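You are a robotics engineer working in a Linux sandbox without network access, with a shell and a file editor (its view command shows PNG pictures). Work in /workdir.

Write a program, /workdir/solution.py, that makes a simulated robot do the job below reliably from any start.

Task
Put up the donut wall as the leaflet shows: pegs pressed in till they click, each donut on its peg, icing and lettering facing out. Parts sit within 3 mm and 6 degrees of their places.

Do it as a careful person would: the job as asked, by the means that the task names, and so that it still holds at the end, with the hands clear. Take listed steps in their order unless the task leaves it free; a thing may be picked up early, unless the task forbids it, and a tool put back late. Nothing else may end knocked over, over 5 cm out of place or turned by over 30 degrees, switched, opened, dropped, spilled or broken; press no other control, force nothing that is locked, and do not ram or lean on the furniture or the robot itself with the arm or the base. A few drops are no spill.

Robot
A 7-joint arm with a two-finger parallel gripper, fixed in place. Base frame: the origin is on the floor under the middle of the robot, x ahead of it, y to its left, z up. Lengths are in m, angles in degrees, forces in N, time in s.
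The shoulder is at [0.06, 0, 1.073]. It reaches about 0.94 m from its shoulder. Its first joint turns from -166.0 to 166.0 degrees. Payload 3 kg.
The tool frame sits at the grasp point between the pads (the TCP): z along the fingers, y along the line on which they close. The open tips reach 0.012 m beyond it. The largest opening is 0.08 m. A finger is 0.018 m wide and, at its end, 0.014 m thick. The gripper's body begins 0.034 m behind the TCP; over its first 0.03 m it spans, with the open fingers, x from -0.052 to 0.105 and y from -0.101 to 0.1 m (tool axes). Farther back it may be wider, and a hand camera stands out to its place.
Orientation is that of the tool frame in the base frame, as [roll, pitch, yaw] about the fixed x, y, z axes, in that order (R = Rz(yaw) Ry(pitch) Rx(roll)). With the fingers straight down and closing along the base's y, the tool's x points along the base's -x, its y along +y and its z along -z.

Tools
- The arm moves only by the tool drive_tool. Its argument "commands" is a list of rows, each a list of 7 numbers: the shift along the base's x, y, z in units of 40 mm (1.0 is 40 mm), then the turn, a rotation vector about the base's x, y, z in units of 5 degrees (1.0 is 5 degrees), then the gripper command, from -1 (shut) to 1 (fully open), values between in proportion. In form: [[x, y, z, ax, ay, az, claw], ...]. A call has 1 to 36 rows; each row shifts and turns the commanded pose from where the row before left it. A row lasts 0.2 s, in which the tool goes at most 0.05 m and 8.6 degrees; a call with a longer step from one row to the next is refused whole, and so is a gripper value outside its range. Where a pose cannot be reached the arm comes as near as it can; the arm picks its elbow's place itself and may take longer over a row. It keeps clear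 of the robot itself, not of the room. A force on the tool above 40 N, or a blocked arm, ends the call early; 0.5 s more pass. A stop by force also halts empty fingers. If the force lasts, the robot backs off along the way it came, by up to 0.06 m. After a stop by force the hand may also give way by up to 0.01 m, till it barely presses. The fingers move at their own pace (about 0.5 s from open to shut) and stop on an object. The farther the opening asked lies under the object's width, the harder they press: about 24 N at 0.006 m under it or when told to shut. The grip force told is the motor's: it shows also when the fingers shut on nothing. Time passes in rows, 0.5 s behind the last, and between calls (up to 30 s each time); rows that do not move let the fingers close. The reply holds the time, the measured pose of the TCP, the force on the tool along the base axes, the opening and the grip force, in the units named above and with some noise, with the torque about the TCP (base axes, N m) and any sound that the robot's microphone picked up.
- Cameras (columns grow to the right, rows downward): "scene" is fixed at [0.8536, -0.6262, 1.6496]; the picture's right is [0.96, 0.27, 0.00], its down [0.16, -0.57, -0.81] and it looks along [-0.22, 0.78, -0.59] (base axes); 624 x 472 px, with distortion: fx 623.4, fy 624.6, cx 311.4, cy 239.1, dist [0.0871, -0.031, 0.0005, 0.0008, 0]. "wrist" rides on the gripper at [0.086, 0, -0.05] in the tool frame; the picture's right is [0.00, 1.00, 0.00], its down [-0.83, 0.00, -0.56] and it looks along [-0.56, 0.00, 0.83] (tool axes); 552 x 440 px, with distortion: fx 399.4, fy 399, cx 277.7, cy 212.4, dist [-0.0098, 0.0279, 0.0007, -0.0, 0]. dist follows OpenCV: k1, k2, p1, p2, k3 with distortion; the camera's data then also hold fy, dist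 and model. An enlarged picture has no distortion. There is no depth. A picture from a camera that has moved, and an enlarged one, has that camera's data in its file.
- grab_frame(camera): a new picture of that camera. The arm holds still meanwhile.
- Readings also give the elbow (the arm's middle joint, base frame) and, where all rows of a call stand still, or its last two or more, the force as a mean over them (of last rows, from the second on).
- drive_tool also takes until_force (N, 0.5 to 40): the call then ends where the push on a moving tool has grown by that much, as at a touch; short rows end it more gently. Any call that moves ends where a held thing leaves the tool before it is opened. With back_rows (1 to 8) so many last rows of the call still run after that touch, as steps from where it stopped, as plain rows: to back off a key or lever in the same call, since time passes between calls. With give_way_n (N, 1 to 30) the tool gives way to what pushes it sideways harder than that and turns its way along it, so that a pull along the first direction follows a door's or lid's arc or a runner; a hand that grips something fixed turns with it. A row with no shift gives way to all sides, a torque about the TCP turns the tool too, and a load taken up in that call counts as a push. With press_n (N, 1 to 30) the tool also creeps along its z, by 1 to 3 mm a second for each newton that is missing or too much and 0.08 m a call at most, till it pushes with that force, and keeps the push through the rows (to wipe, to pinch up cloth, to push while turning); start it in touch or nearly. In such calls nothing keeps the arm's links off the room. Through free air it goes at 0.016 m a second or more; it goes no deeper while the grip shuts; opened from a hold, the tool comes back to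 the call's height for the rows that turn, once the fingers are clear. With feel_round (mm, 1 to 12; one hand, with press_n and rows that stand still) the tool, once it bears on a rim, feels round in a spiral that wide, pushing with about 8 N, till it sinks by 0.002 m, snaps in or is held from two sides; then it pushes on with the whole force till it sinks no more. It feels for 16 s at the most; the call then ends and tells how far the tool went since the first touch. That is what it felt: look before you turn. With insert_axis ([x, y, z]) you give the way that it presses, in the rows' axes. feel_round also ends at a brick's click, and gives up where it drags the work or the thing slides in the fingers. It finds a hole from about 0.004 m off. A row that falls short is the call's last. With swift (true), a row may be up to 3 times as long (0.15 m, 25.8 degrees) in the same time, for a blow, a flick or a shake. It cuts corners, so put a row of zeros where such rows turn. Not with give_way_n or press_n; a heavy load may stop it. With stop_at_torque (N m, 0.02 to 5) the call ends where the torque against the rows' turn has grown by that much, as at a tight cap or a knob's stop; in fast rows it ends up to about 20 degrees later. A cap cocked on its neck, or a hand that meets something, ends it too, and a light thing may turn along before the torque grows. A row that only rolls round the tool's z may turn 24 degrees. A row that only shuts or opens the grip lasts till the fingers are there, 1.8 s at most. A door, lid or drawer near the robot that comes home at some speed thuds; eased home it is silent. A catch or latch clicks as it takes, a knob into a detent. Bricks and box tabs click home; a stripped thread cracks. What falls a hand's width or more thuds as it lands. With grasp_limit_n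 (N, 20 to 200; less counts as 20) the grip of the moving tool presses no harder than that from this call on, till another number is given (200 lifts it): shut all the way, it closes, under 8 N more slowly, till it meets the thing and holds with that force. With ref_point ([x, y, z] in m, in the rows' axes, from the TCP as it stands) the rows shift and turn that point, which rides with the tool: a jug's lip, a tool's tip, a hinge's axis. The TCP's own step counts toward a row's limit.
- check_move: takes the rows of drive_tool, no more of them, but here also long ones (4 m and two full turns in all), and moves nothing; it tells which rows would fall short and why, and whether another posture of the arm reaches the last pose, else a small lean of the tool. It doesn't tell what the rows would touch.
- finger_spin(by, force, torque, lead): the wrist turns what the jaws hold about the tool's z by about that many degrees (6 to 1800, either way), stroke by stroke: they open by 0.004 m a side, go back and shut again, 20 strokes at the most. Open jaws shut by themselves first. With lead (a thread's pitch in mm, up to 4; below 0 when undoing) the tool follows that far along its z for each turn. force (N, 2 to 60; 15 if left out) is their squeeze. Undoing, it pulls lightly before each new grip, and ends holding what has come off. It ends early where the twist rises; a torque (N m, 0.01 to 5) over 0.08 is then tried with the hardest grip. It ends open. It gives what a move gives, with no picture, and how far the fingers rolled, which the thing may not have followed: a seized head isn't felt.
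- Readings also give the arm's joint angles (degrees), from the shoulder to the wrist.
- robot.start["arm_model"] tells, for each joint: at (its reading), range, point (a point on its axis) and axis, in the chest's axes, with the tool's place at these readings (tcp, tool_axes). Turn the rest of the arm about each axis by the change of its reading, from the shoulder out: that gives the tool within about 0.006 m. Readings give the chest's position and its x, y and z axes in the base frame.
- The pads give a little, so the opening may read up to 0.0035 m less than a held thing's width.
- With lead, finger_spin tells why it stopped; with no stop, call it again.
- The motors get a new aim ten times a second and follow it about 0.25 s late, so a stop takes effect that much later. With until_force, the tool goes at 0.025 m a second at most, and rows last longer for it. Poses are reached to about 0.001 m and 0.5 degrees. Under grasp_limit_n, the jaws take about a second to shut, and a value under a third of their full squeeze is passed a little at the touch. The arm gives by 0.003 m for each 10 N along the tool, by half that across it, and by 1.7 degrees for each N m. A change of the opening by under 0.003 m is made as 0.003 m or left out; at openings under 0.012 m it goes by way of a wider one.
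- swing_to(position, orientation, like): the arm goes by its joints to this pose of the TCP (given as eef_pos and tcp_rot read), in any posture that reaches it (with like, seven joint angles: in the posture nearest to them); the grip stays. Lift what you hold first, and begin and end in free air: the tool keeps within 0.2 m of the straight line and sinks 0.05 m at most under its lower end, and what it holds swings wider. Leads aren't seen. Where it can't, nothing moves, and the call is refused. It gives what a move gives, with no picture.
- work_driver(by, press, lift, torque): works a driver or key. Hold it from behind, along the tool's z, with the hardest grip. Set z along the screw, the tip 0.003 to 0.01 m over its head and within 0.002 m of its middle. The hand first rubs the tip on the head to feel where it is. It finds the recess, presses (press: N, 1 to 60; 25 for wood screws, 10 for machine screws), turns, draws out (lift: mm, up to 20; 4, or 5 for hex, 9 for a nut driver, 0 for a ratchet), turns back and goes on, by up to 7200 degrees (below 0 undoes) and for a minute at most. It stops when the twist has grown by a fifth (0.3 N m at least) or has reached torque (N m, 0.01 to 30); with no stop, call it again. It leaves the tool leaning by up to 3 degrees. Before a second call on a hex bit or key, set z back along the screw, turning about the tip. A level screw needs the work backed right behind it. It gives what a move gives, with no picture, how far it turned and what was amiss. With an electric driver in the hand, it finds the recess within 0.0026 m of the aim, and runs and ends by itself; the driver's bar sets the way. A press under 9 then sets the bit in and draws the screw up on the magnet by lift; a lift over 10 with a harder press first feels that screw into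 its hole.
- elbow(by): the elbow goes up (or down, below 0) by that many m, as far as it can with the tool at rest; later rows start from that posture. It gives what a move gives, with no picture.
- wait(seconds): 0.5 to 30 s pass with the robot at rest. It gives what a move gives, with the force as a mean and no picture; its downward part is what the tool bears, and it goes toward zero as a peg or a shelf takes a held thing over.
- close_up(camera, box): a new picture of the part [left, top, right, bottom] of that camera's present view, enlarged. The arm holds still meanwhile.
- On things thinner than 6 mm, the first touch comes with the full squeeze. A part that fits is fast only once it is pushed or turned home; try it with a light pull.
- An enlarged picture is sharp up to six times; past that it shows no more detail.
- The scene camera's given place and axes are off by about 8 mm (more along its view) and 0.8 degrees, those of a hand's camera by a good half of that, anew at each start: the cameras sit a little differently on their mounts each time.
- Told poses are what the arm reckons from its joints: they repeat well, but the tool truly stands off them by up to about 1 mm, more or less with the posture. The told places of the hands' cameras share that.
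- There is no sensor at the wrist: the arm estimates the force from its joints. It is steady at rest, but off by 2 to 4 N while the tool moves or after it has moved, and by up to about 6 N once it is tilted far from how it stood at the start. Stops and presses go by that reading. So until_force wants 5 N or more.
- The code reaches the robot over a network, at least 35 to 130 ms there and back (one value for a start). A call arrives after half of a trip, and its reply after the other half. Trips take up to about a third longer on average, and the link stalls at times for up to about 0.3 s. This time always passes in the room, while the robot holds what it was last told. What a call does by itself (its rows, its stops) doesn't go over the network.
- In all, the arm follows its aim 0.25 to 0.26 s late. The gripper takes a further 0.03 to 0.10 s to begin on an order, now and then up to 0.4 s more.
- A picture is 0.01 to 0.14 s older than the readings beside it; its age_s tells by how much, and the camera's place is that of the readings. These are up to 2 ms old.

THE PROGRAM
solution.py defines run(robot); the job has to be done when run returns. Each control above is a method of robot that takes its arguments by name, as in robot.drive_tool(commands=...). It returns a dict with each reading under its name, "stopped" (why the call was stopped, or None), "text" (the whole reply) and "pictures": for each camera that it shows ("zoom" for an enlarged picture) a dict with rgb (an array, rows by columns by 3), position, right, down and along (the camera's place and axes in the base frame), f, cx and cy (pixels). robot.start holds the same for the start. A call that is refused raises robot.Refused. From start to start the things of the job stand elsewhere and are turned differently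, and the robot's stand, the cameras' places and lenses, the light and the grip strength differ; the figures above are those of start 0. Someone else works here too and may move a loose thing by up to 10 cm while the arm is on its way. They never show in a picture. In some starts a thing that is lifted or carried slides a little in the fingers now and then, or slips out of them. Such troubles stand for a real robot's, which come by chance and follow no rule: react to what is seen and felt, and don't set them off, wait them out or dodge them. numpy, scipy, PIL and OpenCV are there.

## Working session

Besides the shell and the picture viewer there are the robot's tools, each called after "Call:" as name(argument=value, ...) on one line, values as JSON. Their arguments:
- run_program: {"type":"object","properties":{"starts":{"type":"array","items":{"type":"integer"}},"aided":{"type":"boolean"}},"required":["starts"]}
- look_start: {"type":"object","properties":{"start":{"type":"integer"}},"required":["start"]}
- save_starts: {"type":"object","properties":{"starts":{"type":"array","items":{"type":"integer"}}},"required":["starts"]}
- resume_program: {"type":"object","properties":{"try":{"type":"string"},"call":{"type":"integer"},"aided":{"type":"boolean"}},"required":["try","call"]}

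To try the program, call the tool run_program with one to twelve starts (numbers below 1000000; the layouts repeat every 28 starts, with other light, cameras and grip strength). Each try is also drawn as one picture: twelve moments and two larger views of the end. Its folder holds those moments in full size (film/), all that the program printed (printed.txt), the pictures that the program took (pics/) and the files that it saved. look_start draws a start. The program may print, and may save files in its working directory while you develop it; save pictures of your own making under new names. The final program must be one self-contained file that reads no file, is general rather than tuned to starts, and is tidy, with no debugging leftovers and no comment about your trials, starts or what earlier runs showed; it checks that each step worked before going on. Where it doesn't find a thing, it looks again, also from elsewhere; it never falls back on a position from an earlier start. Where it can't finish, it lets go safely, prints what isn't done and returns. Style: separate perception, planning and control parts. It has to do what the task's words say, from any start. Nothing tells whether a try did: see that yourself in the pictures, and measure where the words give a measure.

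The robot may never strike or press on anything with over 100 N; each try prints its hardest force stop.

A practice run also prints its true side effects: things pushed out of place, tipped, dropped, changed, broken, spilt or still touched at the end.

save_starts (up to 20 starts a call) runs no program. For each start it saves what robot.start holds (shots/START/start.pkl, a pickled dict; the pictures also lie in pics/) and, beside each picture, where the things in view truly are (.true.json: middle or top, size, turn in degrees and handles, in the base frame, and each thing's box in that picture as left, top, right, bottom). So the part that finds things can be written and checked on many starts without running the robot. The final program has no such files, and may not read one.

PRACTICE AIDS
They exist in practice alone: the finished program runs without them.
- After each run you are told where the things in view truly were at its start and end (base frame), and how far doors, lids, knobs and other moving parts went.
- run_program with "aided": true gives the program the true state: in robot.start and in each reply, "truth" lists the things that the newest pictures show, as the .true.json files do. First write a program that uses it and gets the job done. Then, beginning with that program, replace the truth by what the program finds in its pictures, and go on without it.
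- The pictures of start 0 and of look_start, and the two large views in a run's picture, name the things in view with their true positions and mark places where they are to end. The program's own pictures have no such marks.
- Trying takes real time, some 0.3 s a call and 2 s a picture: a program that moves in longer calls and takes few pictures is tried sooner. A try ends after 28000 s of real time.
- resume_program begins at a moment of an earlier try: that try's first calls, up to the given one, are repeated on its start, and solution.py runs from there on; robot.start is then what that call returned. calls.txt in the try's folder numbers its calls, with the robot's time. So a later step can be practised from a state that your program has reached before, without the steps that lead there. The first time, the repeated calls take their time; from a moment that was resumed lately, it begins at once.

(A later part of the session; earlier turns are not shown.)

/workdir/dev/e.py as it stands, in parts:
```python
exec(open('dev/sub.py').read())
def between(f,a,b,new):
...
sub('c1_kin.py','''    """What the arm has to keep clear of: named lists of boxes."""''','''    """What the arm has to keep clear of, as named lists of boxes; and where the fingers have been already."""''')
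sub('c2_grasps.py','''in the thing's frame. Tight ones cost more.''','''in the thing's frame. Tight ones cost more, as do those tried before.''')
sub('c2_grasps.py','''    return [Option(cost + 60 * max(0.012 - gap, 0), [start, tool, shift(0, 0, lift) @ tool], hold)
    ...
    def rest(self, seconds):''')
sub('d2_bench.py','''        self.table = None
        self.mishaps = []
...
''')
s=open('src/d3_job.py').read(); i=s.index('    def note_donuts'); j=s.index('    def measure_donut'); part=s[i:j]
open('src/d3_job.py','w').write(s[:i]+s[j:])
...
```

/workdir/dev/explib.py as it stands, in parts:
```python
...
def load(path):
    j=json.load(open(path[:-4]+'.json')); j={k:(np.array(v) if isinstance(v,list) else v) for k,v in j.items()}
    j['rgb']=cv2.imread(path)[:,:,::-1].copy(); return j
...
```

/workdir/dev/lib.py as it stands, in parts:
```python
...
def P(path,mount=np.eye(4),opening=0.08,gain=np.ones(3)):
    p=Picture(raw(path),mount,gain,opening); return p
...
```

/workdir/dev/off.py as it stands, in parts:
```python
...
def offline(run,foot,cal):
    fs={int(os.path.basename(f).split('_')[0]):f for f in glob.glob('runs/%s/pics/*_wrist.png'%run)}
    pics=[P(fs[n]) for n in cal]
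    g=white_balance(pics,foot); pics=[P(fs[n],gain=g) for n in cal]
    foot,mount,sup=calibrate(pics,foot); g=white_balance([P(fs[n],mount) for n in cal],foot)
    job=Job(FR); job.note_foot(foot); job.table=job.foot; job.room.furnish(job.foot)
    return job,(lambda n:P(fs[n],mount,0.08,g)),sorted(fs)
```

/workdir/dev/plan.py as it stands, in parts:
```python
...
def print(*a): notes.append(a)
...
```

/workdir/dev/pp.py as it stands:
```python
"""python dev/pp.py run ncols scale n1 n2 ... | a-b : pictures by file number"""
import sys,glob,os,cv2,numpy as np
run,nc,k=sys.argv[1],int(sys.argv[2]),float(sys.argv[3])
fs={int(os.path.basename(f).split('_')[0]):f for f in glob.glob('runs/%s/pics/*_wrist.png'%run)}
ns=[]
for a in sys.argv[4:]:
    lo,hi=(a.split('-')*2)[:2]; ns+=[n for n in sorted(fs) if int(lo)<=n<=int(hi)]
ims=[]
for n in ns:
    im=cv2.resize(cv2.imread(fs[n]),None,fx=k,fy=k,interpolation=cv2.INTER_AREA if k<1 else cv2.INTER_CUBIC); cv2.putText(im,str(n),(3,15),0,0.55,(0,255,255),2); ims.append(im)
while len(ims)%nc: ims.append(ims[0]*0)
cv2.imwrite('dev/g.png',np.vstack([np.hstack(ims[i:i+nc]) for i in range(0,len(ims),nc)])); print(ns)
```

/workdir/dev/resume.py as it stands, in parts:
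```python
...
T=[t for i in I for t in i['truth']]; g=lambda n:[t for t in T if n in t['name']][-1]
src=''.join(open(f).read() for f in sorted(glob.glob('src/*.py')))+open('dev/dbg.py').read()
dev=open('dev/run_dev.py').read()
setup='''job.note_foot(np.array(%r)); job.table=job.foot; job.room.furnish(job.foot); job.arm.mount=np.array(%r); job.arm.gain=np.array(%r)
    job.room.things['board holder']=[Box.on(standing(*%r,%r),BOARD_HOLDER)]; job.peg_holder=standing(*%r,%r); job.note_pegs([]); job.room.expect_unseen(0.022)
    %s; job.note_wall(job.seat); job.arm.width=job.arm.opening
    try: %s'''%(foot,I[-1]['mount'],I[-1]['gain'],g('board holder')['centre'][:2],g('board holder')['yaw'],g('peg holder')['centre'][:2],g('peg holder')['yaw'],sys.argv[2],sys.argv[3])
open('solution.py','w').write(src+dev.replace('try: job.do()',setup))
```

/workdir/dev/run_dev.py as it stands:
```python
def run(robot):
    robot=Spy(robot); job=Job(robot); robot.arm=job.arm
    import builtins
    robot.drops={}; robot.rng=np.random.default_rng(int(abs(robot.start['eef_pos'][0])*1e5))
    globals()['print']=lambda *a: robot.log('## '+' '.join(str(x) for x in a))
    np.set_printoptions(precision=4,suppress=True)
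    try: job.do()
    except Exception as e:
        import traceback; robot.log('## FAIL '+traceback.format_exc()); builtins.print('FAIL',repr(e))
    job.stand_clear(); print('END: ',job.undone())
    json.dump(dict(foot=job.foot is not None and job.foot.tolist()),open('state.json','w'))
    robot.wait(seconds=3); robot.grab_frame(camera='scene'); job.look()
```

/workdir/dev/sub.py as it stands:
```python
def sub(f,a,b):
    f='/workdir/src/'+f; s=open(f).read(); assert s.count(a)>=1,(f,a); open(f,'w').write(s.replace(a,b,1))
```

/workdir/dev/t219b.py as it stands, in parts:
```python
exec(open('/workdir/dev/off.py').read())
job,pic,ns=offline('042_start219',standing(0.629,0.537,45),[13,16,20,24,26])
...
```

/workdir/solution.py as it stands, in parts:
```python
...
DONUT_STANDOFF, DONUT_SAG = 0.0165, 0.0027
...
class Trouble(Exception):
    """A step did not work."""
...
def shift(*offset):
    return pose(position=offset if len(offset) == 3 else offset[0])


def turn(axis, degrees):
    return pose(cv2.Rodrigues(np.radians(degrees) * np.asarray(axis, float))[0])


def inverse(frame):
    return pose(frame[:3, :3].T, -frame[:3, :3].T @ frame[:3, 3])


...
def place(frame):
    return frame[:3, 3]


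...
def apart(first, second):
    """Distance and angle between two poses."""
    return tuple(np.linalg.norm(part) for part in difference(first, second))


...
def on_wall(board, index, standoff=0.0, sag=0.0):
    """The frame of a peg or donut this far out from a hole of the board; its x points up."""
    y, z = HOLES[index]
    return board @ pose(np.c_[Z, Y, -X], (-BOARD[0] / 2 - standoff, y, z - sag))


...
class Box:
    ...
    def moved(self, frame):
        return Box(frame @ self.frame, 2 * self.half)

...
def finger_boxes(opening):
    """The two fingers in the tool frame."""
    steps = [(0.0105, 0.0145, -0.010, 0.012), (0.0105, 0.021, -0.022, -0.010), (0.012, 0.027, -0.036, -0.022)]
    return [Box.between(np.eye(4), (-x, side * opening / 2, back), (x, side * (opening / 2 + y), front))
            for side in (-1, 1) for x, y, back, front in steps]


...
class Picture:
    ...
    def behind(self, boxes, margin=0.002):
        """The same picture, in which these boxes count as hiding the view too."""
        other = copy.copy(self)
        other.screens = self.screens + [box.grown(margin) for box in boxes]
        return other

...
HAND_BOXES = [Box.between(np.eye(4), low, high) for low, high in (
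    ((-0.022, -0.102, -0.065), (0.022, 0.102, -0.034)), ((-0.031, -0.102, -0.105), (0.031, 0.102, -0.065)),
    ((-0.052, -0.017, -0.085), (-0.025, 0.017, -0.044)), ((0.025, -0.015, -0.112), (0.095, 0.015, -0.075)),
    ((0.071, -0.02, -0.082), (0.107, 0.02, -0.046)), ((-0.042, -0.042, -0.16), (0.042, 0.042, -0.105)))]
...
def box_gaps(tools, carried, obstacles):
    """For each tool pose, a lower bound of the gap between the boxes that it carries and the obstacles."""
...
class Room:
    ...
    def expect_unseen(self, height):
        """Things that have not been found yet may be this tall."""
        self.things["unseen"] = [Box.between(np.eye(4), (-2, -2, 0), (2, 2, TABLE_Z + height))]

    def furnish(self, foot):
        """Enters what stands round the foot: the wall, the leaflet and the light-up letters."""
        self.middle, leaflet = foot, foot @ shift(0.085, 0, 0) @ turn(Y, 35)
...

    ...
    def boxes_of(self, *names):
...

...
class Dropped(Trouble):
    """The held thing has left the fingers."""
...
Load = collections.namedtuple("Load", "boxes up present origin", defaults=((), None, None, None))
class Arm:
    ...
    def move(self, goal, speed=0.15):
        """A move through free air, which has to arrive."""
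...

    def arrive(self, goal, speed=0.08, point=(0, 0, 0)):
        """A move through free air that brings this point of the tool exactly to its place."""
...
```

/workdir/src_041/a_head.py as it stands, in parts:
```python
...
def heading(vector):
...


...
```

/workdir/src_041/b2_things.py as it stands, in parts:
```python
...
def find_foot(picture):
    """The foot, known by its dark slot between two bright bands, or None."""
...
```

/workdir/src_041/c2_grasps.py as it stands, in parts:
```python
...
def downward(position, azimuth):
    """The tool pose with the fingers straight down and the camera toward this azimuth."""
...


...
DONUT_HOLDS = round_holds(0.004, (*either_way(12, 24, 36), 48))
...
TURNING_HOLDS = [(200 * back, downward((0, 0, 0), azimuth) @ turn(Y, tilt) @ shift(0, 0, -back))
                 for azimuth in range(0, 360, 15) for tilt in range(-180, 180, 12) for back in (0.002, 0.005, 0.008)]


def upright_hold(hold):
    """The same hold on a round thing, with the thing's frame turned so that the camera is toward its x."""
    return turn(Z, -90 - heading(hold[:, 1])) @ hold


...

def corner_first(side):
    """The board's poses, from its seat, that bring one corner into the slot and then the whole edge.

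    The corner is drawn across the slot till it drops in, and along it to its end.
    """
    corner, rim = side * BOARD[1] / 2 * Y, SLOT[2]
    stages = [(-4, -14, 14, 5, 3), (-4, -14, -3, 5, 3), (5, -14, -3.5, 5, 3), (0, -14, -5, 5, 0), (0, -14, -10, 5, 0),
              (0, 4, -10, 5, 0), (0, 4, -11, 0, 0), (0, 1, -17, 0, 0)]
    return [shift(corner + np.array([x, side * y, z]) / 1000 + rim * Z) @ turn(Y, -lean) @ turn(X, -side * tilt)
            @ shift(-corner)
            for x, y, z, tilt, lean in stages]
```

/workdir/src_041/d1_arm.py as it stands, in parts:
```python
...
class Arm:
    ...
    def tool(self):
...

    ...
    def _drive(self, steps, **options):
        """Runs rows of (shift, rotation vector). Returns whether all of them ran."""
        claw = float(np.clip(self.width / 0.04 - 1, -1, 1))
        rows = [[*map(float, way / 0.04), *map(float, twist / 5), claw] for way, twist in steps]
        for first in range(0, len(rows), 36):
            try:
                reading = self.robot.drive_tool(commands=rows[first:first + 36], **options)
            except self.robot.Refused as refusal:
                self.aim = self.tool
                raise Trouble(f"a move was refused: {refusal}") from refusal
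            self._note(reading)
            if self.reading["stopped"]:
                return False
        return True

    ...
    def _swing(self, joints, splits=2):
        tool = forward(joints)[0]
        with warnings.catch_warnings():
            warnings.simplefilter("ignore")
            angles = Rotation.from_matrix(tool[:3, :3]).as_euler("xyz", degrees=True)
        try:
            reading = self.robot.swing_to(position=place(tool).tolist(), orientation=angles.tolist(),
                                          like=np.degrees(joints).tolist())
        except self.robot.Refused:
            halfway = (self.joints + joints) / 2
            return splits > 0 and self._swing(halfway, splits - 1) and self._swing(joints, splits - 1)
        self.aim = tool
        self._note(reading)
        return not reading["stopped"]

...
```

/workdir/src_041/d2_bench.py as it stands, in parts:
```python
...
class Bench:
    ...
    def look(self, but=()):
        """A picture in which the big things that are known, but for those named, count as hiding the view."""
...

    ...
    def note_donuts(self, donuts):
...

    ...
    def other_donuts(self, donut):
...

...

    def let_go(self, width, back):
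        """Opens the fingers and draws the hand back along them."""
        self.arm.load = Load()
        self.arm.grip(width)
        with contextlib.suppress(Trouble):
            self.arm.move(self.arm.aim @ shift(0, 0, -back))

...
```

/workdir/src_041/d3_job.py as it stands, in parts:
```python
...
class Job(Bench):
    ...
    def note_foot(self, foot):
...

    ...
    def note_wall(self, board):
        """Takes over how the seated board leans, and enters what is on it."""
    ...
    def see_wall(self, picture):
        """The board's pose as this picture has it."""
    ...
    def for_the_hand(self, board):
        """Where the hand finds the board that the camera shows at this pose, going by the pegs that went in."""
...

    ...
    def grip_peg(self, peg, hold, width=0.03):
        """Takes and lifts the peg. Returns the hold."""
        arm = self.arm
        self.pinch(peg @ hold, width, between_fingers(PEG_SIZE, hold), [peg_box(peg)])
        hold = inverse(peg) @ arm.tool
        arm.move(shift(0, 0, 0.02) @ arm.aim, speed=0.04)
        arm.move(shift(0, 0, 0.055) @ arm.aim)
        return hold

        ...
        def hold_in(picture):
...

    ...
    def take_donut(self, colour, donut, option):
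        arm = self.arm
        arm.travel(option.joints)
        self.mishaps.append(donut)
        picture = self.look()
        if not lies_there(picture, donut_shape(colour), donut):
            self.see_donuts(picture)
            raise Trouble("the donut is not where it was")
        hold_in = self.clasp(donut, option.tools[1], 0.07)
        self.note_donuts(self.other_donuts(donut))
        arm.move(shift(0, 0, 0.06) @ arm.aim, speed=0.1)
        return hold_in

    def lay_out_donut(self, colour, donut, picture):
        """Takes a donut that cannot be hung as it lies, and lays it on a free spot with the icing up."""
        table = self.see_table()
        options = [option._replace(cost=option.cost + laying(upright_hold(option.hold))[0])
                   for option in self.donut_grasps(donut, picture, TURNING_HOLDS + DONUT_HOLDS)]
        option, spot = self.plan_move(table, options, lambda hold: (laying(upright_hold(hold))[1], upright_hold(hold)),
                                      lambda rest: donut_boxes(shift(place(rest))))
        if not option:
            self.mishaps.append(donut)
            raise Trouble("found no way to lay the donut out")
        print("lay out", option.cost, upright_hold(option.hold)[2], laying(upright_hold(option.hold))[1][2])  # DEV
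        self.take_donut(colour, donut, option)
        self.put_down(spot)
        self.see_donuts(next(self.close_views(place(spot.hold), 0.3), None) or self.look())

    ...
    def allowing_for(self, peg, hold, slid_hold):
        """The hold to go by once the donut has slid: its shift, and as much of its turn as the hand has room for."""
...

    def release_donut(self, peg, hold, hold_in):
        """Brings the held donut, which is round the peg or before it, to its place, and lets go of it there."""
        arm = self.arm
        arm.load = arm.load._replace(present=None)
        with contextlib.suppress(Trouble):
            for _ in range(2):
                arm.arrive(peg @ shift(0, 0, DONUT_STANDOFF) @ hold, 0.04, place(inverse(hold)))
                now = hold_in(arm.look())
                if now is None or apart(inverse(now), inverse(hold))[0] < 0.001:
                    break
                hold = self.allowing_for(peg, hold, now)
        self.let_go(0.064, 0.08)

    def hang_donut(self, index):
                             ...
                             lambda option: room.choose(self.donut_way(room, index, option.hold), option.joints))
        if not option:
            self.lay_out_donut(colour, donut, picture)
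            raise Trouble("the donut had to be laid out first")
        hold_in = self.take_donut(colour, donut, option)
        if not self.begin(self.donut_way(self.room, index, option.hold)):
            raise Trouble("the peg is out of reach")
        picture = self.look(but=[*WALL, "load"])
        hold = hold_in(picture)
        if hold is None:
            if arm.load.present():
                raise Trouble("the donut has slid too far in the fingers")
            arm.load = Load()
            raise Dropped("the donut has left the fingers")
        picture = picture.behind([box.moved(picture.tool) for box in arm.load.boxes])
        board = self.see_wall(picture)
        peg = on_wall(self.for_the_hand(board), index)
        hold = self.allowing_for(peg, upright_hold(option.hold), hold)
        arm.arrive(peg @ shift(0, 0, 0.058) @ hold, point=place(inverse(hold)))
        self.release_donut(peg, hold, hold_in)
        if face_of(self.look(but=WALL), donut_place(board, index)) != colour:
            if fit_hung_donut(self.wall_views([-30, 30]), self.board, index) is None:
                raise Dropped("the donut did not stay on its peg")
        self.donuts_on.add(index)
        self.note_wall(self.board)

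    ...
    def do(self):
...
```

```bash
cd /workdir && python - <<'EOF'
exec(open('dev/sub.py').read())
sub('c2_grasps.py','''                 for azimuth in range(0, 360, 15) for tilt in range(-180, 180, 12) for back in (0.002, 0.005, 0.008)]
''','''                 for azimuth in range(0, 360, 15) for tilt in range(-180, 180, 12) for back in (0.002, 0.005, 0.008)]
# Nearly level holds, for a donut that lies on the foot under the pegs, either way up.
LEDGE_HOLDS = [(3 + 200 * back + 100 * height,
                turn(X, flip) @ downward((0, 0, height), azimuth) @ turn(Y, tilt) @ shift(0, 0, -back))
               for flip, azimuth, tilt, height, back
               in itertools.product((0, 180), range(0, 360, 10), (70, 75, 80), (0.0045, 0.006), (0.002, 0.005))]
''')
sub('c2_grasps.py','''def corner_first(side):''','''def way_up(room, tool, carried, height):
    """The two poses by which the hand lifts what it carries; from under the pegs, it draws it out first."""
    overhead = room.boxes_of("hung pegs", "hung donuts")
    ways = [[shift(rise * Z - out * room.middle[:3, 0]) @ tool for rise in (first, height)]
            for out in (0, 0.015, 0.03, 0.045, 0.06) for first in (0.02, 0.01, 0.004)]

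    def gap(way):
        path = np.concatenate([np.linspace(start, end, 8)[1:] for start, end in zip([tool, *way], way)])
        return min(box_gaps(path, carried, overhead).min(), 0.003) if overhead else 0

    return max(ways, key=gap)


def corner_first(side):''')
sub('d2_bench.py','''    def let_go(self, width, back):''','''    def lift(self, height):
        """Lifts the thing that has just been taken, gently at first."""
        arm = self.arm
        low, high = way_up(self.room, arm.aim, HAND_BOXES + finger_boxes(arm.opening) + arm.load.boxes, height)
        arm.move(low, speed=0.04)
        arm.move(high)

    def let_go(self, width, back):''')
sub('d3_job.py','''        arm.move(shift(0, 0, 0.02) @ arm.aim, speed=0.04)
        arm.move(shift(0, 0, 0.055) @ arm.aim)
        return hold''','''        self.lift(0.075)
        return hold''')
sub('d3_job.py','''        self.note_donuts(self.other_donuts(donut))
        arm.move(shift(0, 0, 0.06) @ arm.aim, speed=0.1)
''','''        self.note_donuts(self.other_donuts(donut))
        self.lift(0.06)
''')
sub('d3_job.py','''TURNING_HOLDS + DONUT_HOLDS)]''','''TURNING_HOLDS + DONUT_HOLDS + LEDGE_HOLDS)]''')
sub('d3_job.py','''    def release_donut(self, peg, hold, hold_in):
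        """Brings the held donut, which is round the peg or before it, to its place, and lets go of it there."""
        arm = self.arm
        arm.load = arm.load._replace(present=None)
        with contextlib.suppress(Trouble):
            for _ in range(2):
                arm.arrive(peg @ shift(0, 0, DONUT_STANDOFF) @ hold, 0.04, place(inverse(hold)))
                now = hold_in(arm.look())
                if now is None or apart(inverse(now), inverse(hold))[0] < 0.001:
                    break
                hold = self.allowing_for(peg, hold, now)
        self.let_go(0.064, 0.08)
''','''    def checked(self, hold):
        """The hold that a picture has shown; raises if it has shown none."""
        if hold is not None:
            return hold
        if self.arm.load.present and self.arm.load.present():
            raise Trouble("the donut has slid too far in the fingers")
        self.arm.load = Load()
        raise Dropped("the donut has left the fingers")

    def bring_donut(self, peg, standoff, hold, hold_in, speed):
        """Brings the held donut onto the peg's axis, so far from the board, and makes up for a slide on the way."""
        for _ in range(2):
            self.arm.arrive(peg @ shift(0, 0, standoff) @ hold, speed, place(inverse(hold)))
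            now = self.checked(hold_in(self.arm.look()))
            if apart(inverse(now), inverse(hold))[0] < 0.001:
                break
            hold = self.allowing_for(peg, hold, now)
        return hold

    def release_donut(self, peg, hold, hold_in):
        """Brings the held donut, which is round the peg or before it, to its place, and lets go of it there."""
        self.arm.load = self.arm.load._replace(present=None)
        with contextlib.suppress(Trouble):
            self.bring_donut(peg, DONUT_STANDOFF, hold, hold_in, 0.04)
        self.let_go(0.064, 0.08)
''')
sub('d3_job.py','''        hold = hold_in(picture)
        if hold is None:
            if arm.load.present():
                raise Trouble("the donut has slid too far in the fingers")
            arm.load = Load()
            raise Dropped("the donut has left the fingers")
        picture = picture.behind([box.moved(picture.tool) for box in arm.load.boxes])
        board = self.see_wall(picture)
        peg = on_wall(self.for_the_hand(board), index)
        hold = self.allowing_for(peg, upright_hold(option.hold), hold)
        arm.arrive(peg @ shift(0, 0, 0.058) @ hold, point=place(inverse(hold)))
        self.release_donut(peg, hold, hold_in)
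''','''        hold = self.checked(hold_in(picture))
        board = self.see_wall(picture.behind([box.moved(picture.tool) for box in arm.load.boxes]))
        peg = on_wall(self.for_the_hand(board), index)
        hold = self.bring_donut(peg, 0.058, self.allowing_for(peg, upright_hold(option.hold), hold), hold_in, 0.08)
        self.release_donut(peg, hold, hold_in)
''')
EOF
cat > dev/resume2.py <<'EOF'
"""python dev/resume2.py run 'foot pose code' 'cal pics' 'state code' 'action code': dev build going on from a moment of an unaided run"""
exec(open('/workdir/dev/off.py').read())
job,pic,ns=offline(sys.argv[1],eval(sys.argv[2]),eval(sys.argv[3])); p=pic(ns[1]); gain=(p.rgb.sum((0,1))/p.raw.sum((0,1)))
src=''.join(open(f).read() for f in sorted(glob.glob('src/*.py')))+open('dev/dbg.py').read()
dev=open('dev/run_dev.py').read()
setup='''job.note_foot(np.array(%r)); job.table=job.foot; job.room.furnish(job.foot); job.arm.mount=np.array(%r); job.arm.gain=np.array(%r)
    job.room.expect_unseen(0.022); job.board_up=job.sign_up=True
    %s; job.note_wall(job.seat); job.arm.width=job.arm.opening
    try: %s'''%(job.foot.tolist(),p.mount.tolist(),gain.tolist(),sys.argv[4],sys.argv[5])
open('solution.py','w').write(src+dev.replace('try: job.do()',setup))
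EOF
python dev/resume2.py 041_start113 'standing(0.629,0.467,45)' '[13,17,20,23,25]' "job.pegs_in=set(range(6)); job.donuts_on={0,1,2,3,4}; job.peg_holder=standing(0.394,0.457,47); job.note_pegs([]); job.room.things['board holder']=[Box.on(standing(0.268,0.648,163),BOARD_HOLDER)]" "job.hang_donuts(6)"; tail -18 solution.py | cut -c1-200
```

```text
    def log(s,t):
        with open('log.txt','a') as f: f.write(t+'\n')
    def things(s,name): return [t for t in s.truth if name in t['name']]
def run(robot):
    robot=Spy(robot); job=Job(robot); robot.arm=job.arm
    import builtins
    robot.drops={}; robot.rng=np.random.default_rng(int(abs(robot.start['eef_pos'][0])*1e5))
    globals()['print']=lambda *a: robot.log('## '+' '.join(str(x) for x in a))
    np.set_printoptions(precision=4,suppress=True)
    job.note_foot(np.array([[0.7061071503923345, -0.7081050008048362, 0.0, 0.6292774400128829], [0.7081050008048362, 0.7061071503923345, 0.0, 0.46640046824128617], [0.0, 0.0, 1.0, 0.74], [0.0, 0.0, 0.
    job.room.expect_unseen(0.022); job.board_up=job.sign_up=True
    job.pegs_in=set(range(6)); job.donuts_on={0,1,2,3,4}; job.peg_holder=standing(0.394,0.457,47); job.note_pegs([]); job.room.things['board holder']=[Box.on(standing(0.268,0.648,163),BOARD_HOLDER)]; 
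    try: job.hang_donuts(6)
    except Exception as e:
        import traceback; robot.log('## FAIL '+traceback.format_exc()); builtins.print('FAIL',repr(e))
    job.stand_clear(); print('END: ',job.undone())
    json.dump(dict(foot=job.foot is not None and job.foot.tolist()),open('state.json','w'))
    robot.wait(seconds=3); robot.grab_frame(camera='scene'); job.look()
```

Call:
resume_program(try="041_start113", call=447, aided=true)

```text
start 113: the program ran to its end; ended at 920 s after 168 calls; force stops 0; side effects: none; picture: runs/045_start113/film.png
truly, at the start (base frame, m): peg board middle [0.268, 0.648, 0.856], turned 73.0 degrees; donut sign middle [0.45, 0.383, 0.761], turned 55.0 degrees; pink ring donut middle [0.616, 0.108, 0.75], turned -158.0 degrees; brown ring donut middle [0.544, 0.21, 0.75], turned 102.0 degrees; white ring donut middle [0.555, 0.352, 0.75], turned -109.0 degrees; white ring donut middle [0.857, 0.29, 0.756], turned 139.0 degrees; pink ring donut middle [0.78, -0.002, 0.75], turned -151.0 degrees; brown ring donut middle [0.72, 0.256, 0.756], turned -131.0 degrees; donut peg middle [0.343, 0.438, 0.773], turned -43.0 degrees; donut peg middle [0.376, 0.473, 0.773], turned -43.0 degrees; donut peg middle [0.408, 0.508, 0.773], turned -43.0 degrees; donut peg middle [0.379, 0.405, 0.773], turned -43.0 degrees; donut peg middle [0.411, 0.441, 0.773], turned -43.0 degrees; donut peg middle [0.444, 0.476, 0.773], turned -43.0 degrees; peg holder middle [0.394, 0.457, 0.748], turned -43.0 degrees
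truly, at the end (base frame, m): peg board middle [0.626, 0.464, 0.856], turned -45.0 degrees; donut sign middle [0.626, 0.464, 0.969], turned -45.0 degrees; pink ring donut middle [0.549, 0.508, 0.903], turned -56.0 degrees; brown ring donut middle [0.609, 0.448, 0.903], turned -46.0 degrees; white ring donut middle [0.669, 0.388, 0.903], turned 139.0 degrees; white ring donut middle [0.55, 0.509, 0.828], turned 135.0 degrees; pink ring donut middle [0.61, 0.448, 0.828], turned -44.0 degrees; brown ring donut middle [0.669, 0.388, 0.828], turned -47.0 degrees; donut peg middle [0.549, 0.508, 0.831], turned 135.0 degrees; donut peg middle [0.67, 0.388, 0.905], turned 135.0 degrees; donut peg middle [0.549, 0.508, 0.906], turned -113.0 degrees; donut peg middle [0.67, 0.388, 0.831], turned 136.0 degrees; donut peg middle [0.609, 0.448, 0.831], turned 137.0 degrees; donut peg middle [0.609, 0.448, 0.905], turned -135.0 degrees; marble foot middle [0.629, 0.467, 0.756], turned -45.0 degrees; peg holder middle [0.393, 0.457, 0.748], turned -43.0 degrees
```

```bash
cd /workdir; grep "##" runs/045_start113/log.txt | cut -c1-140; python dev/pp.py 045_start113 7 0.4 0-200
```

```text
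## located [0.655  0.3784 0.781 ] [(np.float64(0.73), np.float64(0.45))]
## lay out 6.617763436085821 [-0.9848 -0.      0.1736 -0.0063] [0.9272 0.     0.3746 0.0287]
## lies there 0.95 0.0005 0.53
## clasp 0.0506 [2.0, 1.1, 0.9, 0.9]
## hang donut: the donut had to be laid out first
## measured brown [0.501  0.3335 0.7503] 1.0 2 0.77
## lies there 0.84 0.0002 0.53
## clasp 0.0506 [2.3, 1.9, 1.9, 1.6]
## slid [-0.5 -1.1  0.6] 0.95
## wall [-0.9  1.5  0. ] [ 0.1 -0.6  0. ]
## slid [-0.5 -1.1  0.6] 0.95
## slid [-0.2 -1.   0.6] 0.93
## wall [ 0.3  1.2 -0.1] [ 0.  -1.4  0.1]
## wall [ 0.3  0.4 -0.5] [-0.2 -1.4 -0.1]
## wall [ 0.4  0.8 -0. ] [-0.1 -1.4  0. ]
## sign seen [array([-0.0003, -0.0004,  0.0002]), array([ 0.0526, -0.0722,  0.0395])]
## hung 0 [np.float64(0.88), np.float64(0.88), np.float64(0.2)] [np.float64(1.5), np.float64(1.5), np.float64(23.0)]
## donut 0 [-0.   0.4  0.5] [-0.8 -0.8 -0. ]
## hung 1 [np.float64(0.87), np.float64(0.58), np.float64(0.34)] [np.float64(1.6), np.float64(1.7), np.float64(20.4)]
## donut 1 [ 0.2 -0.1  0.6] [ 0.7  0.2 -0. ]
## hung 2 [np.float64(0.9), np.float64(0.9), np.float64(0.24)] [np.float64(1.8), np.float64(1.8), np.float64(21.2)]
## donut 2 [ 0.3 -0.   0.8] [-0.7 -0.6 -0. ]
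## hung 3 [np.float64(0.79), np.float64(0.48), np.float64(0.28)] [np.float64(0.4), np.float64(6.4), np.float64(17.9)]
## donut 3 [ 1.1  0.7 -0.6] [-0.4 -1.1  0. ]
## hung 4 [np.float64(0.88), np.float64(0.37), np.float64(0.19)] [np.float64(2.7), np.float64(6.0), np.float64(17.8)]
## donut 4 [1.5 0.7 1.7] [ 0.3 -1.9  0. ]
## hung 5 [np.float64(0.83), np.float64(0.18), np.float64(0.31)] [np.float64(2.0), np.float64(9.4), np.float64(17.4)]
## donut 5 [1.1 0.1 1. ] [-1.7 -4.3  0. ]
## lean -1.43
## wall [-0.3  0.  -0.2] [ 0.  -0.2 -0. ]
## clasp 0.0508 [2.9, 3.7, 3.5, 3.3]
## slid [-4.4 -1.4  2.2] 0.71
## slid [-3.2 -1.   2.2] 0.95
## wall [ 0.5  1.3 -0.2] [ 0.  -1.5  0.1]
## wall [ 0.3  0.4 -0.5] [-0.2 -1.5 -0. ]
## wall [ 0.3  0.7 -0.4] [-0.1 -1.5 -0. ]
## sign seen [array([-0.0001, -0.0004,  0.0003]), array([ 0.0837, -0.6671,  0.1211])]
## hung 0 [np.float64(0.89), np.float64(0.89), np.float64(0.2)] [np.float64(1.5), np.float64(1.5), np.float64(23.3)]
## donut 0 [-0.1  0.3  0.5] [-0.9 -0.7 -0. ]
## hung 1 [np.float64(0.87), np.float64(0.86), np.float64(0.31)] [np.float64(1.5), np.float64(1.5), np.float64(20.8)]
## donut 1 [ 0.1 -0.2  0.5] [0.2 0.  0. ]
## hung 2 [np.float64(0.92), np.float64(0.92), np.float64(0.25)] [np.float64(1.8), np.float64(1.8), np.float64(21.4)]
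## donut 2 [ 0.2 -0.1  0.8] [-1.  -1.4  0. ]
## hung 3 [np.float64(0.79), np.float64(0.45), np.float64(0.26)] [np.float64(0.5), np.float64(6.4), np.float64(18.0)]
## donut 3 [ 1.4  0.6 -0.5] [-0.2 -1.4  0. ]
## hung 4 [np.float64(0.9), np.float64(0.38), np.float64(0.24)] [np.float64(2.9), np.float64(6.4), np.float64(17.7)]
## donut 4 [ 1.7 -0.6  1.9] [-0.5 -0.7  0. ]
## hung 5 [np.float64(0.82), np.float64(0.1), np.float64(0.27)] [np.float64(2.2), np.float64(10.9), np.float64(19.1)]
## donut 5 [1.2 0.1 1.2] [-1.9 -4.3  0. ]
## lean -1.52
## wall [-0.4 -0.  -0.3] [-0.  -0.2  0. ]
## clasp 0.0504 [1.5, 0.9, 0.9, 1.1]
## slid [-0.2  0.2  0.6] 0.72
## wall [0.1 0.9 0.2] [ 0.  -1.6  0.1]
## wall [ 0.4  0.2 -0.7] [-0.2 -1.5 -0. ]
## wall [ 0.5  0.9 -0.2] [-0.1 -1.5 -0. ]
## sign seen [array([-0.    , -0.0004,  0.0002]), array([ 0.1663, -0.4642,  0.2231])]
## hung 0 [np.float64(0.9), np.float64(0.9), np.float64(0.15)] [np.float64(1.4), np.float64(1.4), np.float64(24.6)]
## donut 0 [-0.2  0.3  0.4] [-1.1 -0.4  0. ]
## hung 1 [np.float64(0.82), np.float64(0.82), np.float64(0.33)] [np.float64(1.6), np.float64(1.6), np.float64(20.0)]
## donut 1 [ 0.2 -0.1  0.6] [-0.   0.9  0. ]
## hung 2 [np.float64(0.9), np.float64(0.9), np.float64(0.21)] [np.float64(1.8), np.float64(1.8), np.float64(18.5)]
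## donut 2 [ 0.2 -0.1  0.8] [-0.7 -0.6 -0. ]
## hung 3 [np.float64(0.8), np.float64(0.48), np.float64(0.28)] [np.float64(0.5), np.float64(7.2), np.float64(18.3)]
## donut 3 [ 1.3  0.5 -0.5] [-0.1 -1.  -0. ]
## hung 4 [np.float64(0.91), np.float64(0.44), np.float64(0.22)] [np.float64(0.7), np.float64(3.3), np.float64(17.8)]
## donut 4 [ 1.3 -0.3 -0.3] [ 0.3 -2.4 -0. ]
## hung 5 [np.float64(0.83), np.float64(0.09), np.float64(0.31)] [np.float64(2.0), np.float64(9.5), np.float64(18.9)]
## donut 5 [1.  0.2 1. ] [-1.1 -4.7 -0. ]
## lean -1.54
## wall [ 0.1  1.3 -0.6] [-0.  -0.   0.1]
## wall [-0.2  0.5 -0.5] [-0.1 -0.1 -0. ]
## wall [-0.1  1.3 -0.5] [-0.1 -0.1 -0.1]
## sign seen [array([-0.0004, -0.0005,  0.0004]), array([-0.0486, -0.0514, -0.0425])]
## hung 0 [np.float64(0.86), np.float64(0.86), np.float64(0.19)] [np.float64(1.4), np.float64(1.4), np.float64(17.8)]
## donut 0 [-0.3  0.2  0.4] [-1.1 -0.7 -0. ]
## hung 1 [np.float64(0.79), np.float64(0.79), np.float64(0.33)] [np.float64(1.6), np.float64(1.7), np.float64(19.8)]
## donut 1 [-0.  -0.   0.6] [-0.1 -1.1 -0. ]
## hung 2 [np.float64(0.89), np.float64(0.89), np.float64(0.24)] [np.float64(2.0), np.float64(2.0), np.float64(19.7)]
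## donut 2 [ 0.4 -0.1  1. ] [-0.9 -1.2  0. ]
## hung 3 [np.float64(0.85), np.float64(0.46), np.float64(0.24)] [np.float64(0.3), np.float64(7.8), np.float64(19.2)]
## donut 3 [ 0.9  0.6 -0.7] [-0.5 -1.  -0. ]
## hung 4 [np.float64(0.94), np.float64(0.44), np.float64(0.25)] [np.float64(0.8), np.float64(4.4), np.float64(15.7)]
## donut 4 [ 1.4 -0.4 -0.2] [ 0.5 -2.5 -0. ]
## hung 5 [np.float64(0.81), np.float64(0.11), np.float64(0.26)] [np.float64(2.1), np.float64(12.5), np.float64(18.5)]
## donut 5 [1.2 0.2 1.1] [-1.4 -5.1 -0. ]
## lean -0.05
## END:  []Traceback (most recent call last):
  File "/workdir/dev/pp.py", line 12, in <module>
    cv2.imwrite('dev/g.png',np.vstack([np.hstack(ims[i:i+nc]) for i in range(0,len(ims),nc)])); print(ns)
                            ~~~~~~~~~^^^^^^^^^^^^^^^^^^^^^^^^^^^^^^^^^^^^^^^^^^^^^^^^^^^^^^^^
    return _nx.concatenate(arrs, 0, dtype=dtype, casting=casting)
           ~~~~~~~~~~~~~~~^^^^^^^^^^^^^^^^^^^^^^^^^^^^^^^^^^^^^^^
ValueError: need at least one array to concatenate
```

View /workdir/dev/g.png

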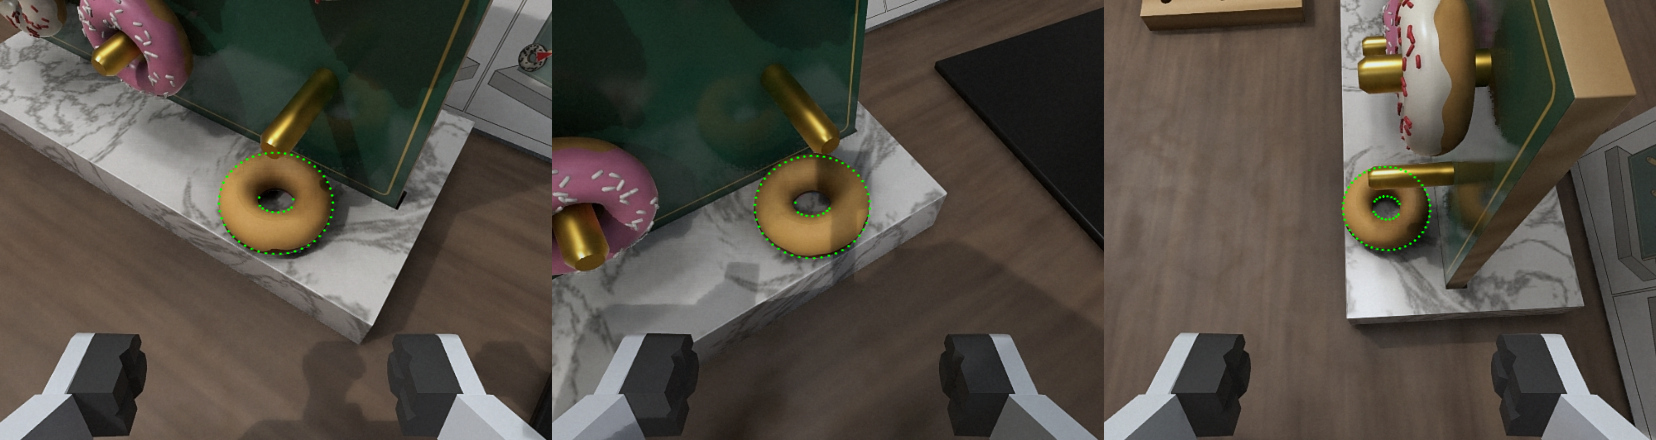

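```bash
cd /workdir && cat dev/score.py; python dev/score.py runs/045_start113; python - <<'EOF'
import json
I=json.load(open('/workdir/runs/045_start113/index.json'))
print([(t['name'][:5],t['centre'],t['tilt'],t['yaw']) for t in I[-1]['truth'] if 'ring' in t['name']])
EOF
cat runs/041_start120/printed.txt; ls runs/041_start120/pics/*.png | sed 's/.*\///; s/_wrist.png//' | tr '\n' ' '; tail -n 260 runs/041_start120/calls.txt | tr '\n' ';' | sed 's/drive_tool/d/g; s/swing_to/s/g; s/grab_frame/G/g; s/ s / /g'
```

```text
exec(open('/workdir/dev/lib.py').read())
# errors of all parts from the last known truth
for r in sys.argv[1:]:
    I=shots(r); T=I[-1]['truth']+[t for t in I[-2]['truth']]
    def get(n): return [t for t in T if n in t['name']]
    f=get('marble foot')[0]; foot=np.array(json.load(open(r+'/state.json'))['foot'])
    yaw=heading(foot[:,0]); F=standing(*f['centre'][:2],yaw); seat=F@shift(SLOT_X,0,0.008)
    loc=lambda t,fr: carry(inverse(fr),np.array(t['centre']))*1000
    b=get('peg board')[0]; s='%s foot moved %.1f | board %s tilt %d'%(r.split('/')[-1],apart(F,foot)[0]*1000,(loc(b,seat)-(0,0,108)).round(0),b['tilt'])
    sg=get('donut sign'); s+=' | sign %s t%d'%((loc(sg[0],seat)-(0,0,221)).round(0),sg[0]['tilt']) if sg else ' no sign'
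    print(s); o=''
    for k in range(6):
        home=on_wall(seat,k,DONUT_STANDOFF)
        G=[t for t in get('donut peg') if apart(shift(t['centre']),home)[0]<0.015]; D=[t for t in get('ring') if apart(shift(t['centre']),home)[0]<0.025]
        if not G: o+=' [%d NO PEG]'%k; continue
        if not D: o+=' [%d NO DONUT]'%k; continue
        d=loc(D[0],home)-loc(G[0],home); ty=(D[0]['yaw']-heading(seat[:,1])+90)%180-90
        o+=' [%s p%d d%d y%.0f out%.1f z%.1f]'%('' if ICINGS[k] in D[0]['name'] else 'WRONG',G[0]['tilt'],D[0]['tilt'],ty,d[2],d[0])
    print('   ',o)
045_start113 foot moved 0.7 | board [-0.  0. -0.] tilt 90 | sign [-0.  0. -0.] t0
     [ p91 d91 y-11 out0.0 z-3.0] [ p92 d92 y-1 out0.0 z-2.0] [ p91 d91 y4 out0.7 z-2.0] [ p91 d91 y-0 out-1.4 z-3.0] [ p91 d91 y1 out-0.7 z-3.0] [ p91 d91 y-2 out0.7 z-3.0]
[('pink ', [0.549, 0.508, 0.903], 91, -56.0), ('brown', [0.609, 0.448, 0.903], 92, -46.0), ('white', [0.669, 0.388, 0.903], 91, 139.0), ('white', [0.55, 0.509, 0.828], 91, 135.0), ('pink ', [0.61, 0.448, 0.828], 91, -44.0), ('brown', [0.669, 0.388, 0.828], 91, -47.0)]
hang donut: found no way for the arm
hang donut: found no way for the arm
hang donut: found no way for the arm
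hang donut: found no way for the arm
hang donut: found no way for the arm
hang donut: found no way for the arm
hang donut: found no way for the arm
hang donut: found no way for the arm
hang donut: found no way for the arm
The donut wall is up.
000_scene.png 000 003 006 008 011 013 015 018 022 025 028 031 034 046 063 067 070 087 091 094 096 110 123 134 148 161 175 185 196 209 223 233 245 247 249 251 253 256 258 261 263 267 269 271 282 287 290 293 298 300 302 312 318 321 324 328 330 334 337 347 353 358 361 364 367 369 371 373 376 378 401 403 427 429 451 453 475 478 500 502 524 526 549 551 573 575 597 600 602 612 623 627 630 635 638 640 650 663 667 670 673 675 677 683 693 698 704 707 709 720 727 730 732 735 737 739 741 753 755 757 279 429.6 G;280 430.8 d;281 432.6 d;282 432.6 G;283 434.4 s;284 436.3 s;285 438.1 s;286 438.2 G;287 441.7 s;288 441.7 G;289 444.5 s;290 445.9 s;291 446.0 G;292 448.4 s;293 450.1 s;294 450.2 G;295 451.2 d;296 453.3 d;297 454.0 d;298 455.2 d;299 456.1 d;300 457.2 wait;301 458.2 wait;302 459.3 wait;303 460.4 wait;304 460.4 G;305 462.4 d;306 465.1 s;307 467.6 s;308 468.8 s;309 468.9 G;310 470.2 d;311 472.5 d;312 473.3 d;313 474.1 d;314 474.1 G;315 475.1 d;316 475.9 d;317 475.9 G;318 477.1 d;319 478.9 d;320 478.9 G;321 480.9 s;322 482.5 s;323 482.6 G;324 485.8 s;325 485.9 G;326 487.6 s;327 487.7 G;328 490.4 s;329 490.4 G;330 494.5 s;331 494.6 G;332 497.9 s;333 498.0 G;334 502.6 s;335 503.6 s;336 504.6 s;337 507.4 s;338 507.5 G;339 510.9 s;340 511.0 G;341 515.7 s;342 516.9 s;343 517.8 s;344 520.5 s;345 520.6 G;346 524.0 s;347 524.1 G;348 528.9 s;349 530.0 s;350 533.0 s;351 533.0 G;352 536.4 s;353 536.5 G;354 540.8 s;355 541.8 s;356 544.8 s;357 544.9 G;358 548.3 s;359 548.4 G;360 553.2 s;361 554.2 s;362 557.3 s;363 557.3 G;364 560.9 s;365 560.9 G;366 565.8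 s;367 566.8 s;368 569.8 s;369 569.8 G;370 573.3 s;371 573.3 G;372 578.4 s;373 579.4 s;374 582.4 s;375 582.5 G;376 585.9 s;377 586.0 G;378 590.8 s;379 591.9 s;380 594.9 s;381 594.9 G;382 598.5 s;383 598.6 G;384 603.5 s;385 604.5 s;386 607.7 s;387 607.7 G;388 611.7 s;389 611.8 G;390 614.2 s;391 614.3 G;392 615.8 d;393 618.7 d;394 619.4 d;395 620.6 d;396 621.5 d;397 622.6 wait;398 623.6 wait;399 624.7 wait;400 625.8 wait;401 625.8 G;402 627.8 d;403 630.7 s;404 632.0 s;405 633.0 s;406 635.5 s;407 637.5 s;408 639.1 s;409 639.1 G;410 640.4 d;411 642.8 d;412 642.8 G;413 644.0 d;414 645.8 d;415 645.9 G;416 648.4 s;417 650.1 s;418 651.9 s;419 653.2 s;420 653.4 G;421 657.0 s;422 658.6 s;423 658.7 G;424 663.2 s;425 663.3 G;426 664.3 d;427 666.4 d;428 667.1 d;429 668.1 d;430 669.0 d;431 670.1 wait;432 671.1 wait;433 672.2 wait;434 673.2 wait;435 673.3 G;436 673.9 d;437 675.0 wait;438 675.9 d;439 676.9 wait;440 677.9 d;441 682.2 s;442 683.5 s;443 684.5 wait;444 686.5 s;445 688.3 s;446 690.3 s;447 690.4 G;448 691.7 d;449 694.0 d;450 694.8 d;451 694.8 G;452 695.9 d;453 697.6 d;454 697.7 G;455 699.3 s;456 701.0 s;457 701.1 G;458 703.8 s;459 703.8 G;460 705.8 s;461 705.8 G;462 709.7 s;463 711.8 s;464 713.0 s;465 714.9 s;466 714.9 G;467 716.1 d;468 718.2 d;469 719.0 d;470 720.4 d;471 721.2 d;472 722.2 wait;473 723.3 wait;474 724.3 wait;475 725.4 wait;476 725.5 G;477 726.0 d;478 726.7 d;479 727.5 d;480 728.2 d;481 728.3 G;482 729.5 d;483 731.3 d;484 733.8 s;485 736.5 s;486 739.3 s;487 739.3 G;488 742.1 s;489 743.8 s;490 743.9 G;491 749.2 s;492 749.2 G;493 750.2 d;494 752.4 d;495 753.1 d;496 754.1 d;497 755.0 d;498 756.1 wait;499 757.1 wait;500 758.2 wait;501 759.2 wait;502 759.3 G;503 759.9 d;504 760.9 wait;505 762.7 d;506 765.2 s;507 767.2 s;508 768.5 s;509 768.5 G;510 769.8 d;511 772.1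 d;512 772.2 G;513 773.2 d;514 773.3 G;515 774.4 d;516 776.2 d;517 776.2 G;518 778.4 s;519 778.4 G;520 781.1 s;521 781.2 G;522 783.0 s;523 783.1 G;524 786.7 s;525 788.8 s;526 789.9 s;527 791.2 d;528 793.0 d;529 795.7 d;530 798.3 d;531 800.6 d;532 801.6 d;533 804.0 s;534 804.0 G;535 806.7 s;536 806.7 G;537 808.6 s;538 808.6 G;
```

```bash
cd /workdir && python dev/pp.py 041_start120 6 0.4 0-34 369-403 597-612; python - <<'EOF'
exec(open('/workdir/dev/lib.py').read())
for n in (13,15,18,22,25,28): 
    p=P('runs/041_start120/pics/%03d_wrist.png'%n); f=find_foot(p); print(n, f is not None and (place(f),heading(f[:,0])))
for n in (376,378,602,612): print(n,P('runs/041_start120/pics/%03d_wrist.png'%n).tool.round(2).tolist())
EOF
```

```text
[0, 3, 6, 8, 11, 13, 15, 18, 22, 25, 28, 31, 34, 369, 371, 373, 376, 378, 401, 403, 597, 600, 602, 612]
13 (array([0.6174, 0.1382, 0.74  ]), np.float64(0.021987548924964892))
15 (array([0.6207, 0.1369, 0.74  ]), np.float64(0.29081842188041357))
18 (array([0.6267, 0.1006, 0.74  ]), np.float64(0.38177507779032194))
22 (array([0.6327, 0.1314, 0.74  ]), np.float64(0.17730833406051835))
25 False
28 False
376 [[-0.61, 0.78, -0.14, 0.38], [0.76, 0.63, 0.17, -0.04], [0.22, -0.0, -0.98, 0.83], [0.0, 0.0, 0.0, 1.0]]
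378 [[-0.76, -0.63, -0.17, 0.38], [-0.61, 0.78, -0.13, -0.02], [0.21, 0.0, -0.98, 0.83], [0.0, 0.0, 0.0, 1.0]]
602 [[-0.97, -0.25, -0.0, 0.65], [-0.25, 0.97, 0.0, -0.28], [0.0, 0.0, -1.0, 0.82], [0.0, 0.0, 0.0, 1.0]]
612 [[-0.97, -0.25, -0.0, 0.65], [-0.26, 0.97, 0.0, -0.28], [0.0, 0.0, -1.0, 0.76], [0.0, 0.0, 0.0, 1.0]]
```

View /workdir/dev/g.png

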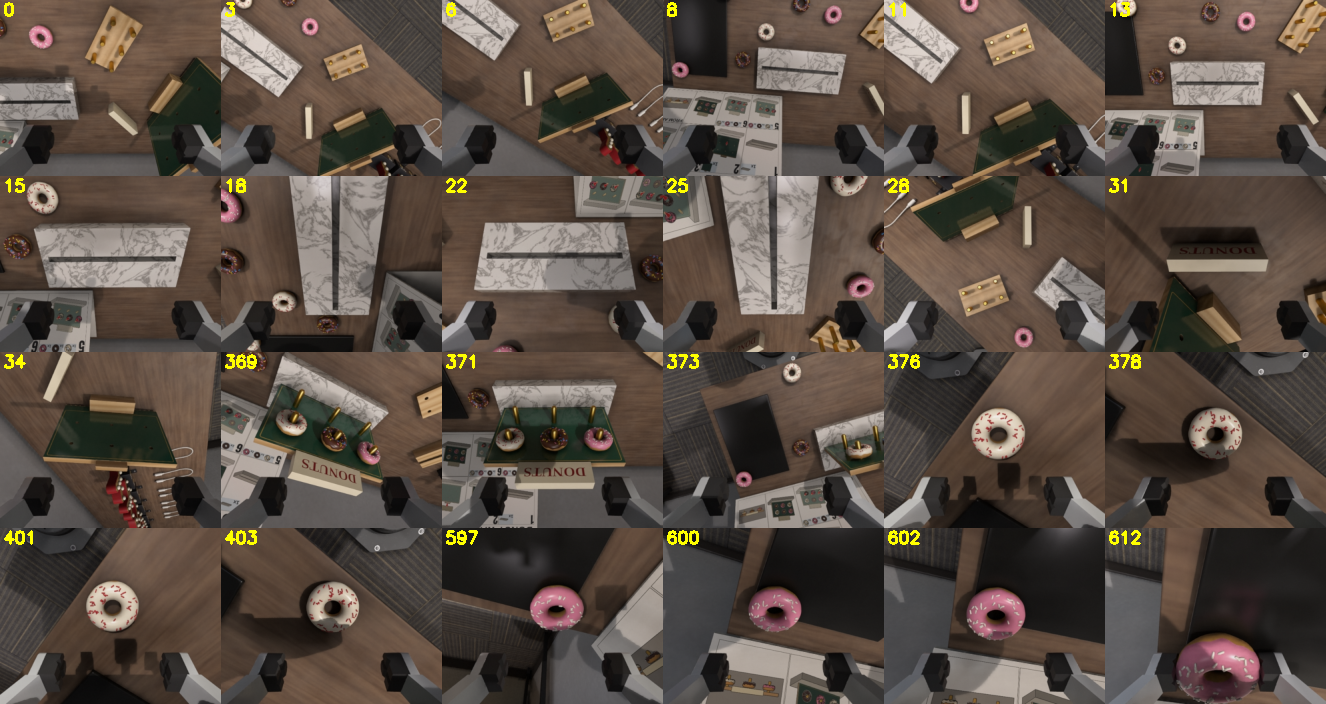

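```bash
cd /workdir && python dev/resume2.py 041_start120 'standing(0.625,0.135,0.2)' '[13,15,18,22,25]' "job.pegs_in=set(range(6)); job.donuts_on={0,1,2}" "job.attempt(job.hang_donut,3,tries=2)"; grep -n "job.note_foot(np" solution.py | cut -c1-330
```

```text
2766:    job.note_foot(np.array([[0.9999989346713015, 0.0014596767662614274, 0.0, 0.6244099598985767], [-0.0014596767662614274, 0.9999989346713015, 0.0, 0.1341669973962135], [0.0, 0.0, 1.0, 0.74], [0.0, 0.0, 0.0, 1.0]])); job.table=job.foot; job.room.furnish(job.foot); job.arm.mount=np.array([[0.9999551863719074, -0.004830098478
```

Call:
resume_program(try="041_start120", call=327, aided=true)

```text
start 120: the program ran to its end; ended at 521 s after 55 calls; force stops 0; side effects: none; picture: runs/046_start120/film.png
truly, at the start (base frame, m): peg board middle [0.614, 0.56, 0.856], turned -22.0 degrees; donut sign middle [0.705, 0.424, 0.761], turned 39.0 degrees; pink ring donut middle [0.436, 0.22, 0.75], turned -118.0 degrees; brown ring donut middle [0.41, 0.115, 0.75], turned 63.0 degrees; white ring donut middle [0.395, -0.126, 0.755], turned 30.0 degrees; white ring donut middle [0.505, 0.011, 0.75], turned -165.0 degrees; pink ring donut middle [0.654, -0.277, 0.757], turned -165.0 degrees; brown ring donut middle [0.601, -0.063, 0.75], turned 111.0 degrees; donut peg middle [0.419, 0.432, 0.773], turned -119.0 degrees; donut peg middle [0.461, 0.409, 0.773], turned -119.0 degrees; donut peg middle [0.503, 0.386, 0.773], turned -119.0 degrees; donut peg middle [0.396, 0.39, 0.773], turned -119.0 degrees; donut peg middle [0.438, 0.367, 0.773], turned -119.0 degrees; donut peg middle [0.48, 0.344, 0.773], turned -119.0 degrees; peg holder middle [0.449, 0.388, 0.748], turned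 -119.0 degrees; board holder middle [0.614, 0.56, 0.757], turned -112.0 degrees
truly, at the end (base frame, m): peg board middle [0.62, 0.134, 0.856], turned -90.0 degrees; donut sign middle [0.619, 0.134, 0.969], turned -90.0 degrees; pink ring donut middle [0.598, 0.219, 0.903], turned -92.0 degrees; brown ring donut middle [0.597, 0.134, 0.903], turned 85.0 degrees; white ring donut middle [0.371, -0.033, 0.75], turned 62.0 degrees; white ring donut middle [0.597, 0.049, 0.903], turned -99.0 degrees; pink ring donut middle [0.654, -0.277, 0.757], turned -165.0 degrees; brown ring donut middle [0.601, -0.063, 0.75], turned 111.0 degrees; donut peg middle [0.597, 0.219, 0.906], turned 90.0 degrees; donut peg middle [0.597, 0.049, 0.905], turned 90.0 degrees; donut peg middle [0.598, 0.219, 0.831], turned 90.0 degrees; donut peg middle [0.597, 0.134, 0.905], turned -139.0 degrees; donut peg middle [0.598, 0.134, 0.831], turned 91.0 degrees; donut peg middle [0.597, 0.049, 0.83], turned -93.0 degrees; slate platter middle [0.539, -0.21, 0.743], turned -90.0 degrees; marble foot middle [0.625, 0.135, 0.756], turned -90.0 degrees
```

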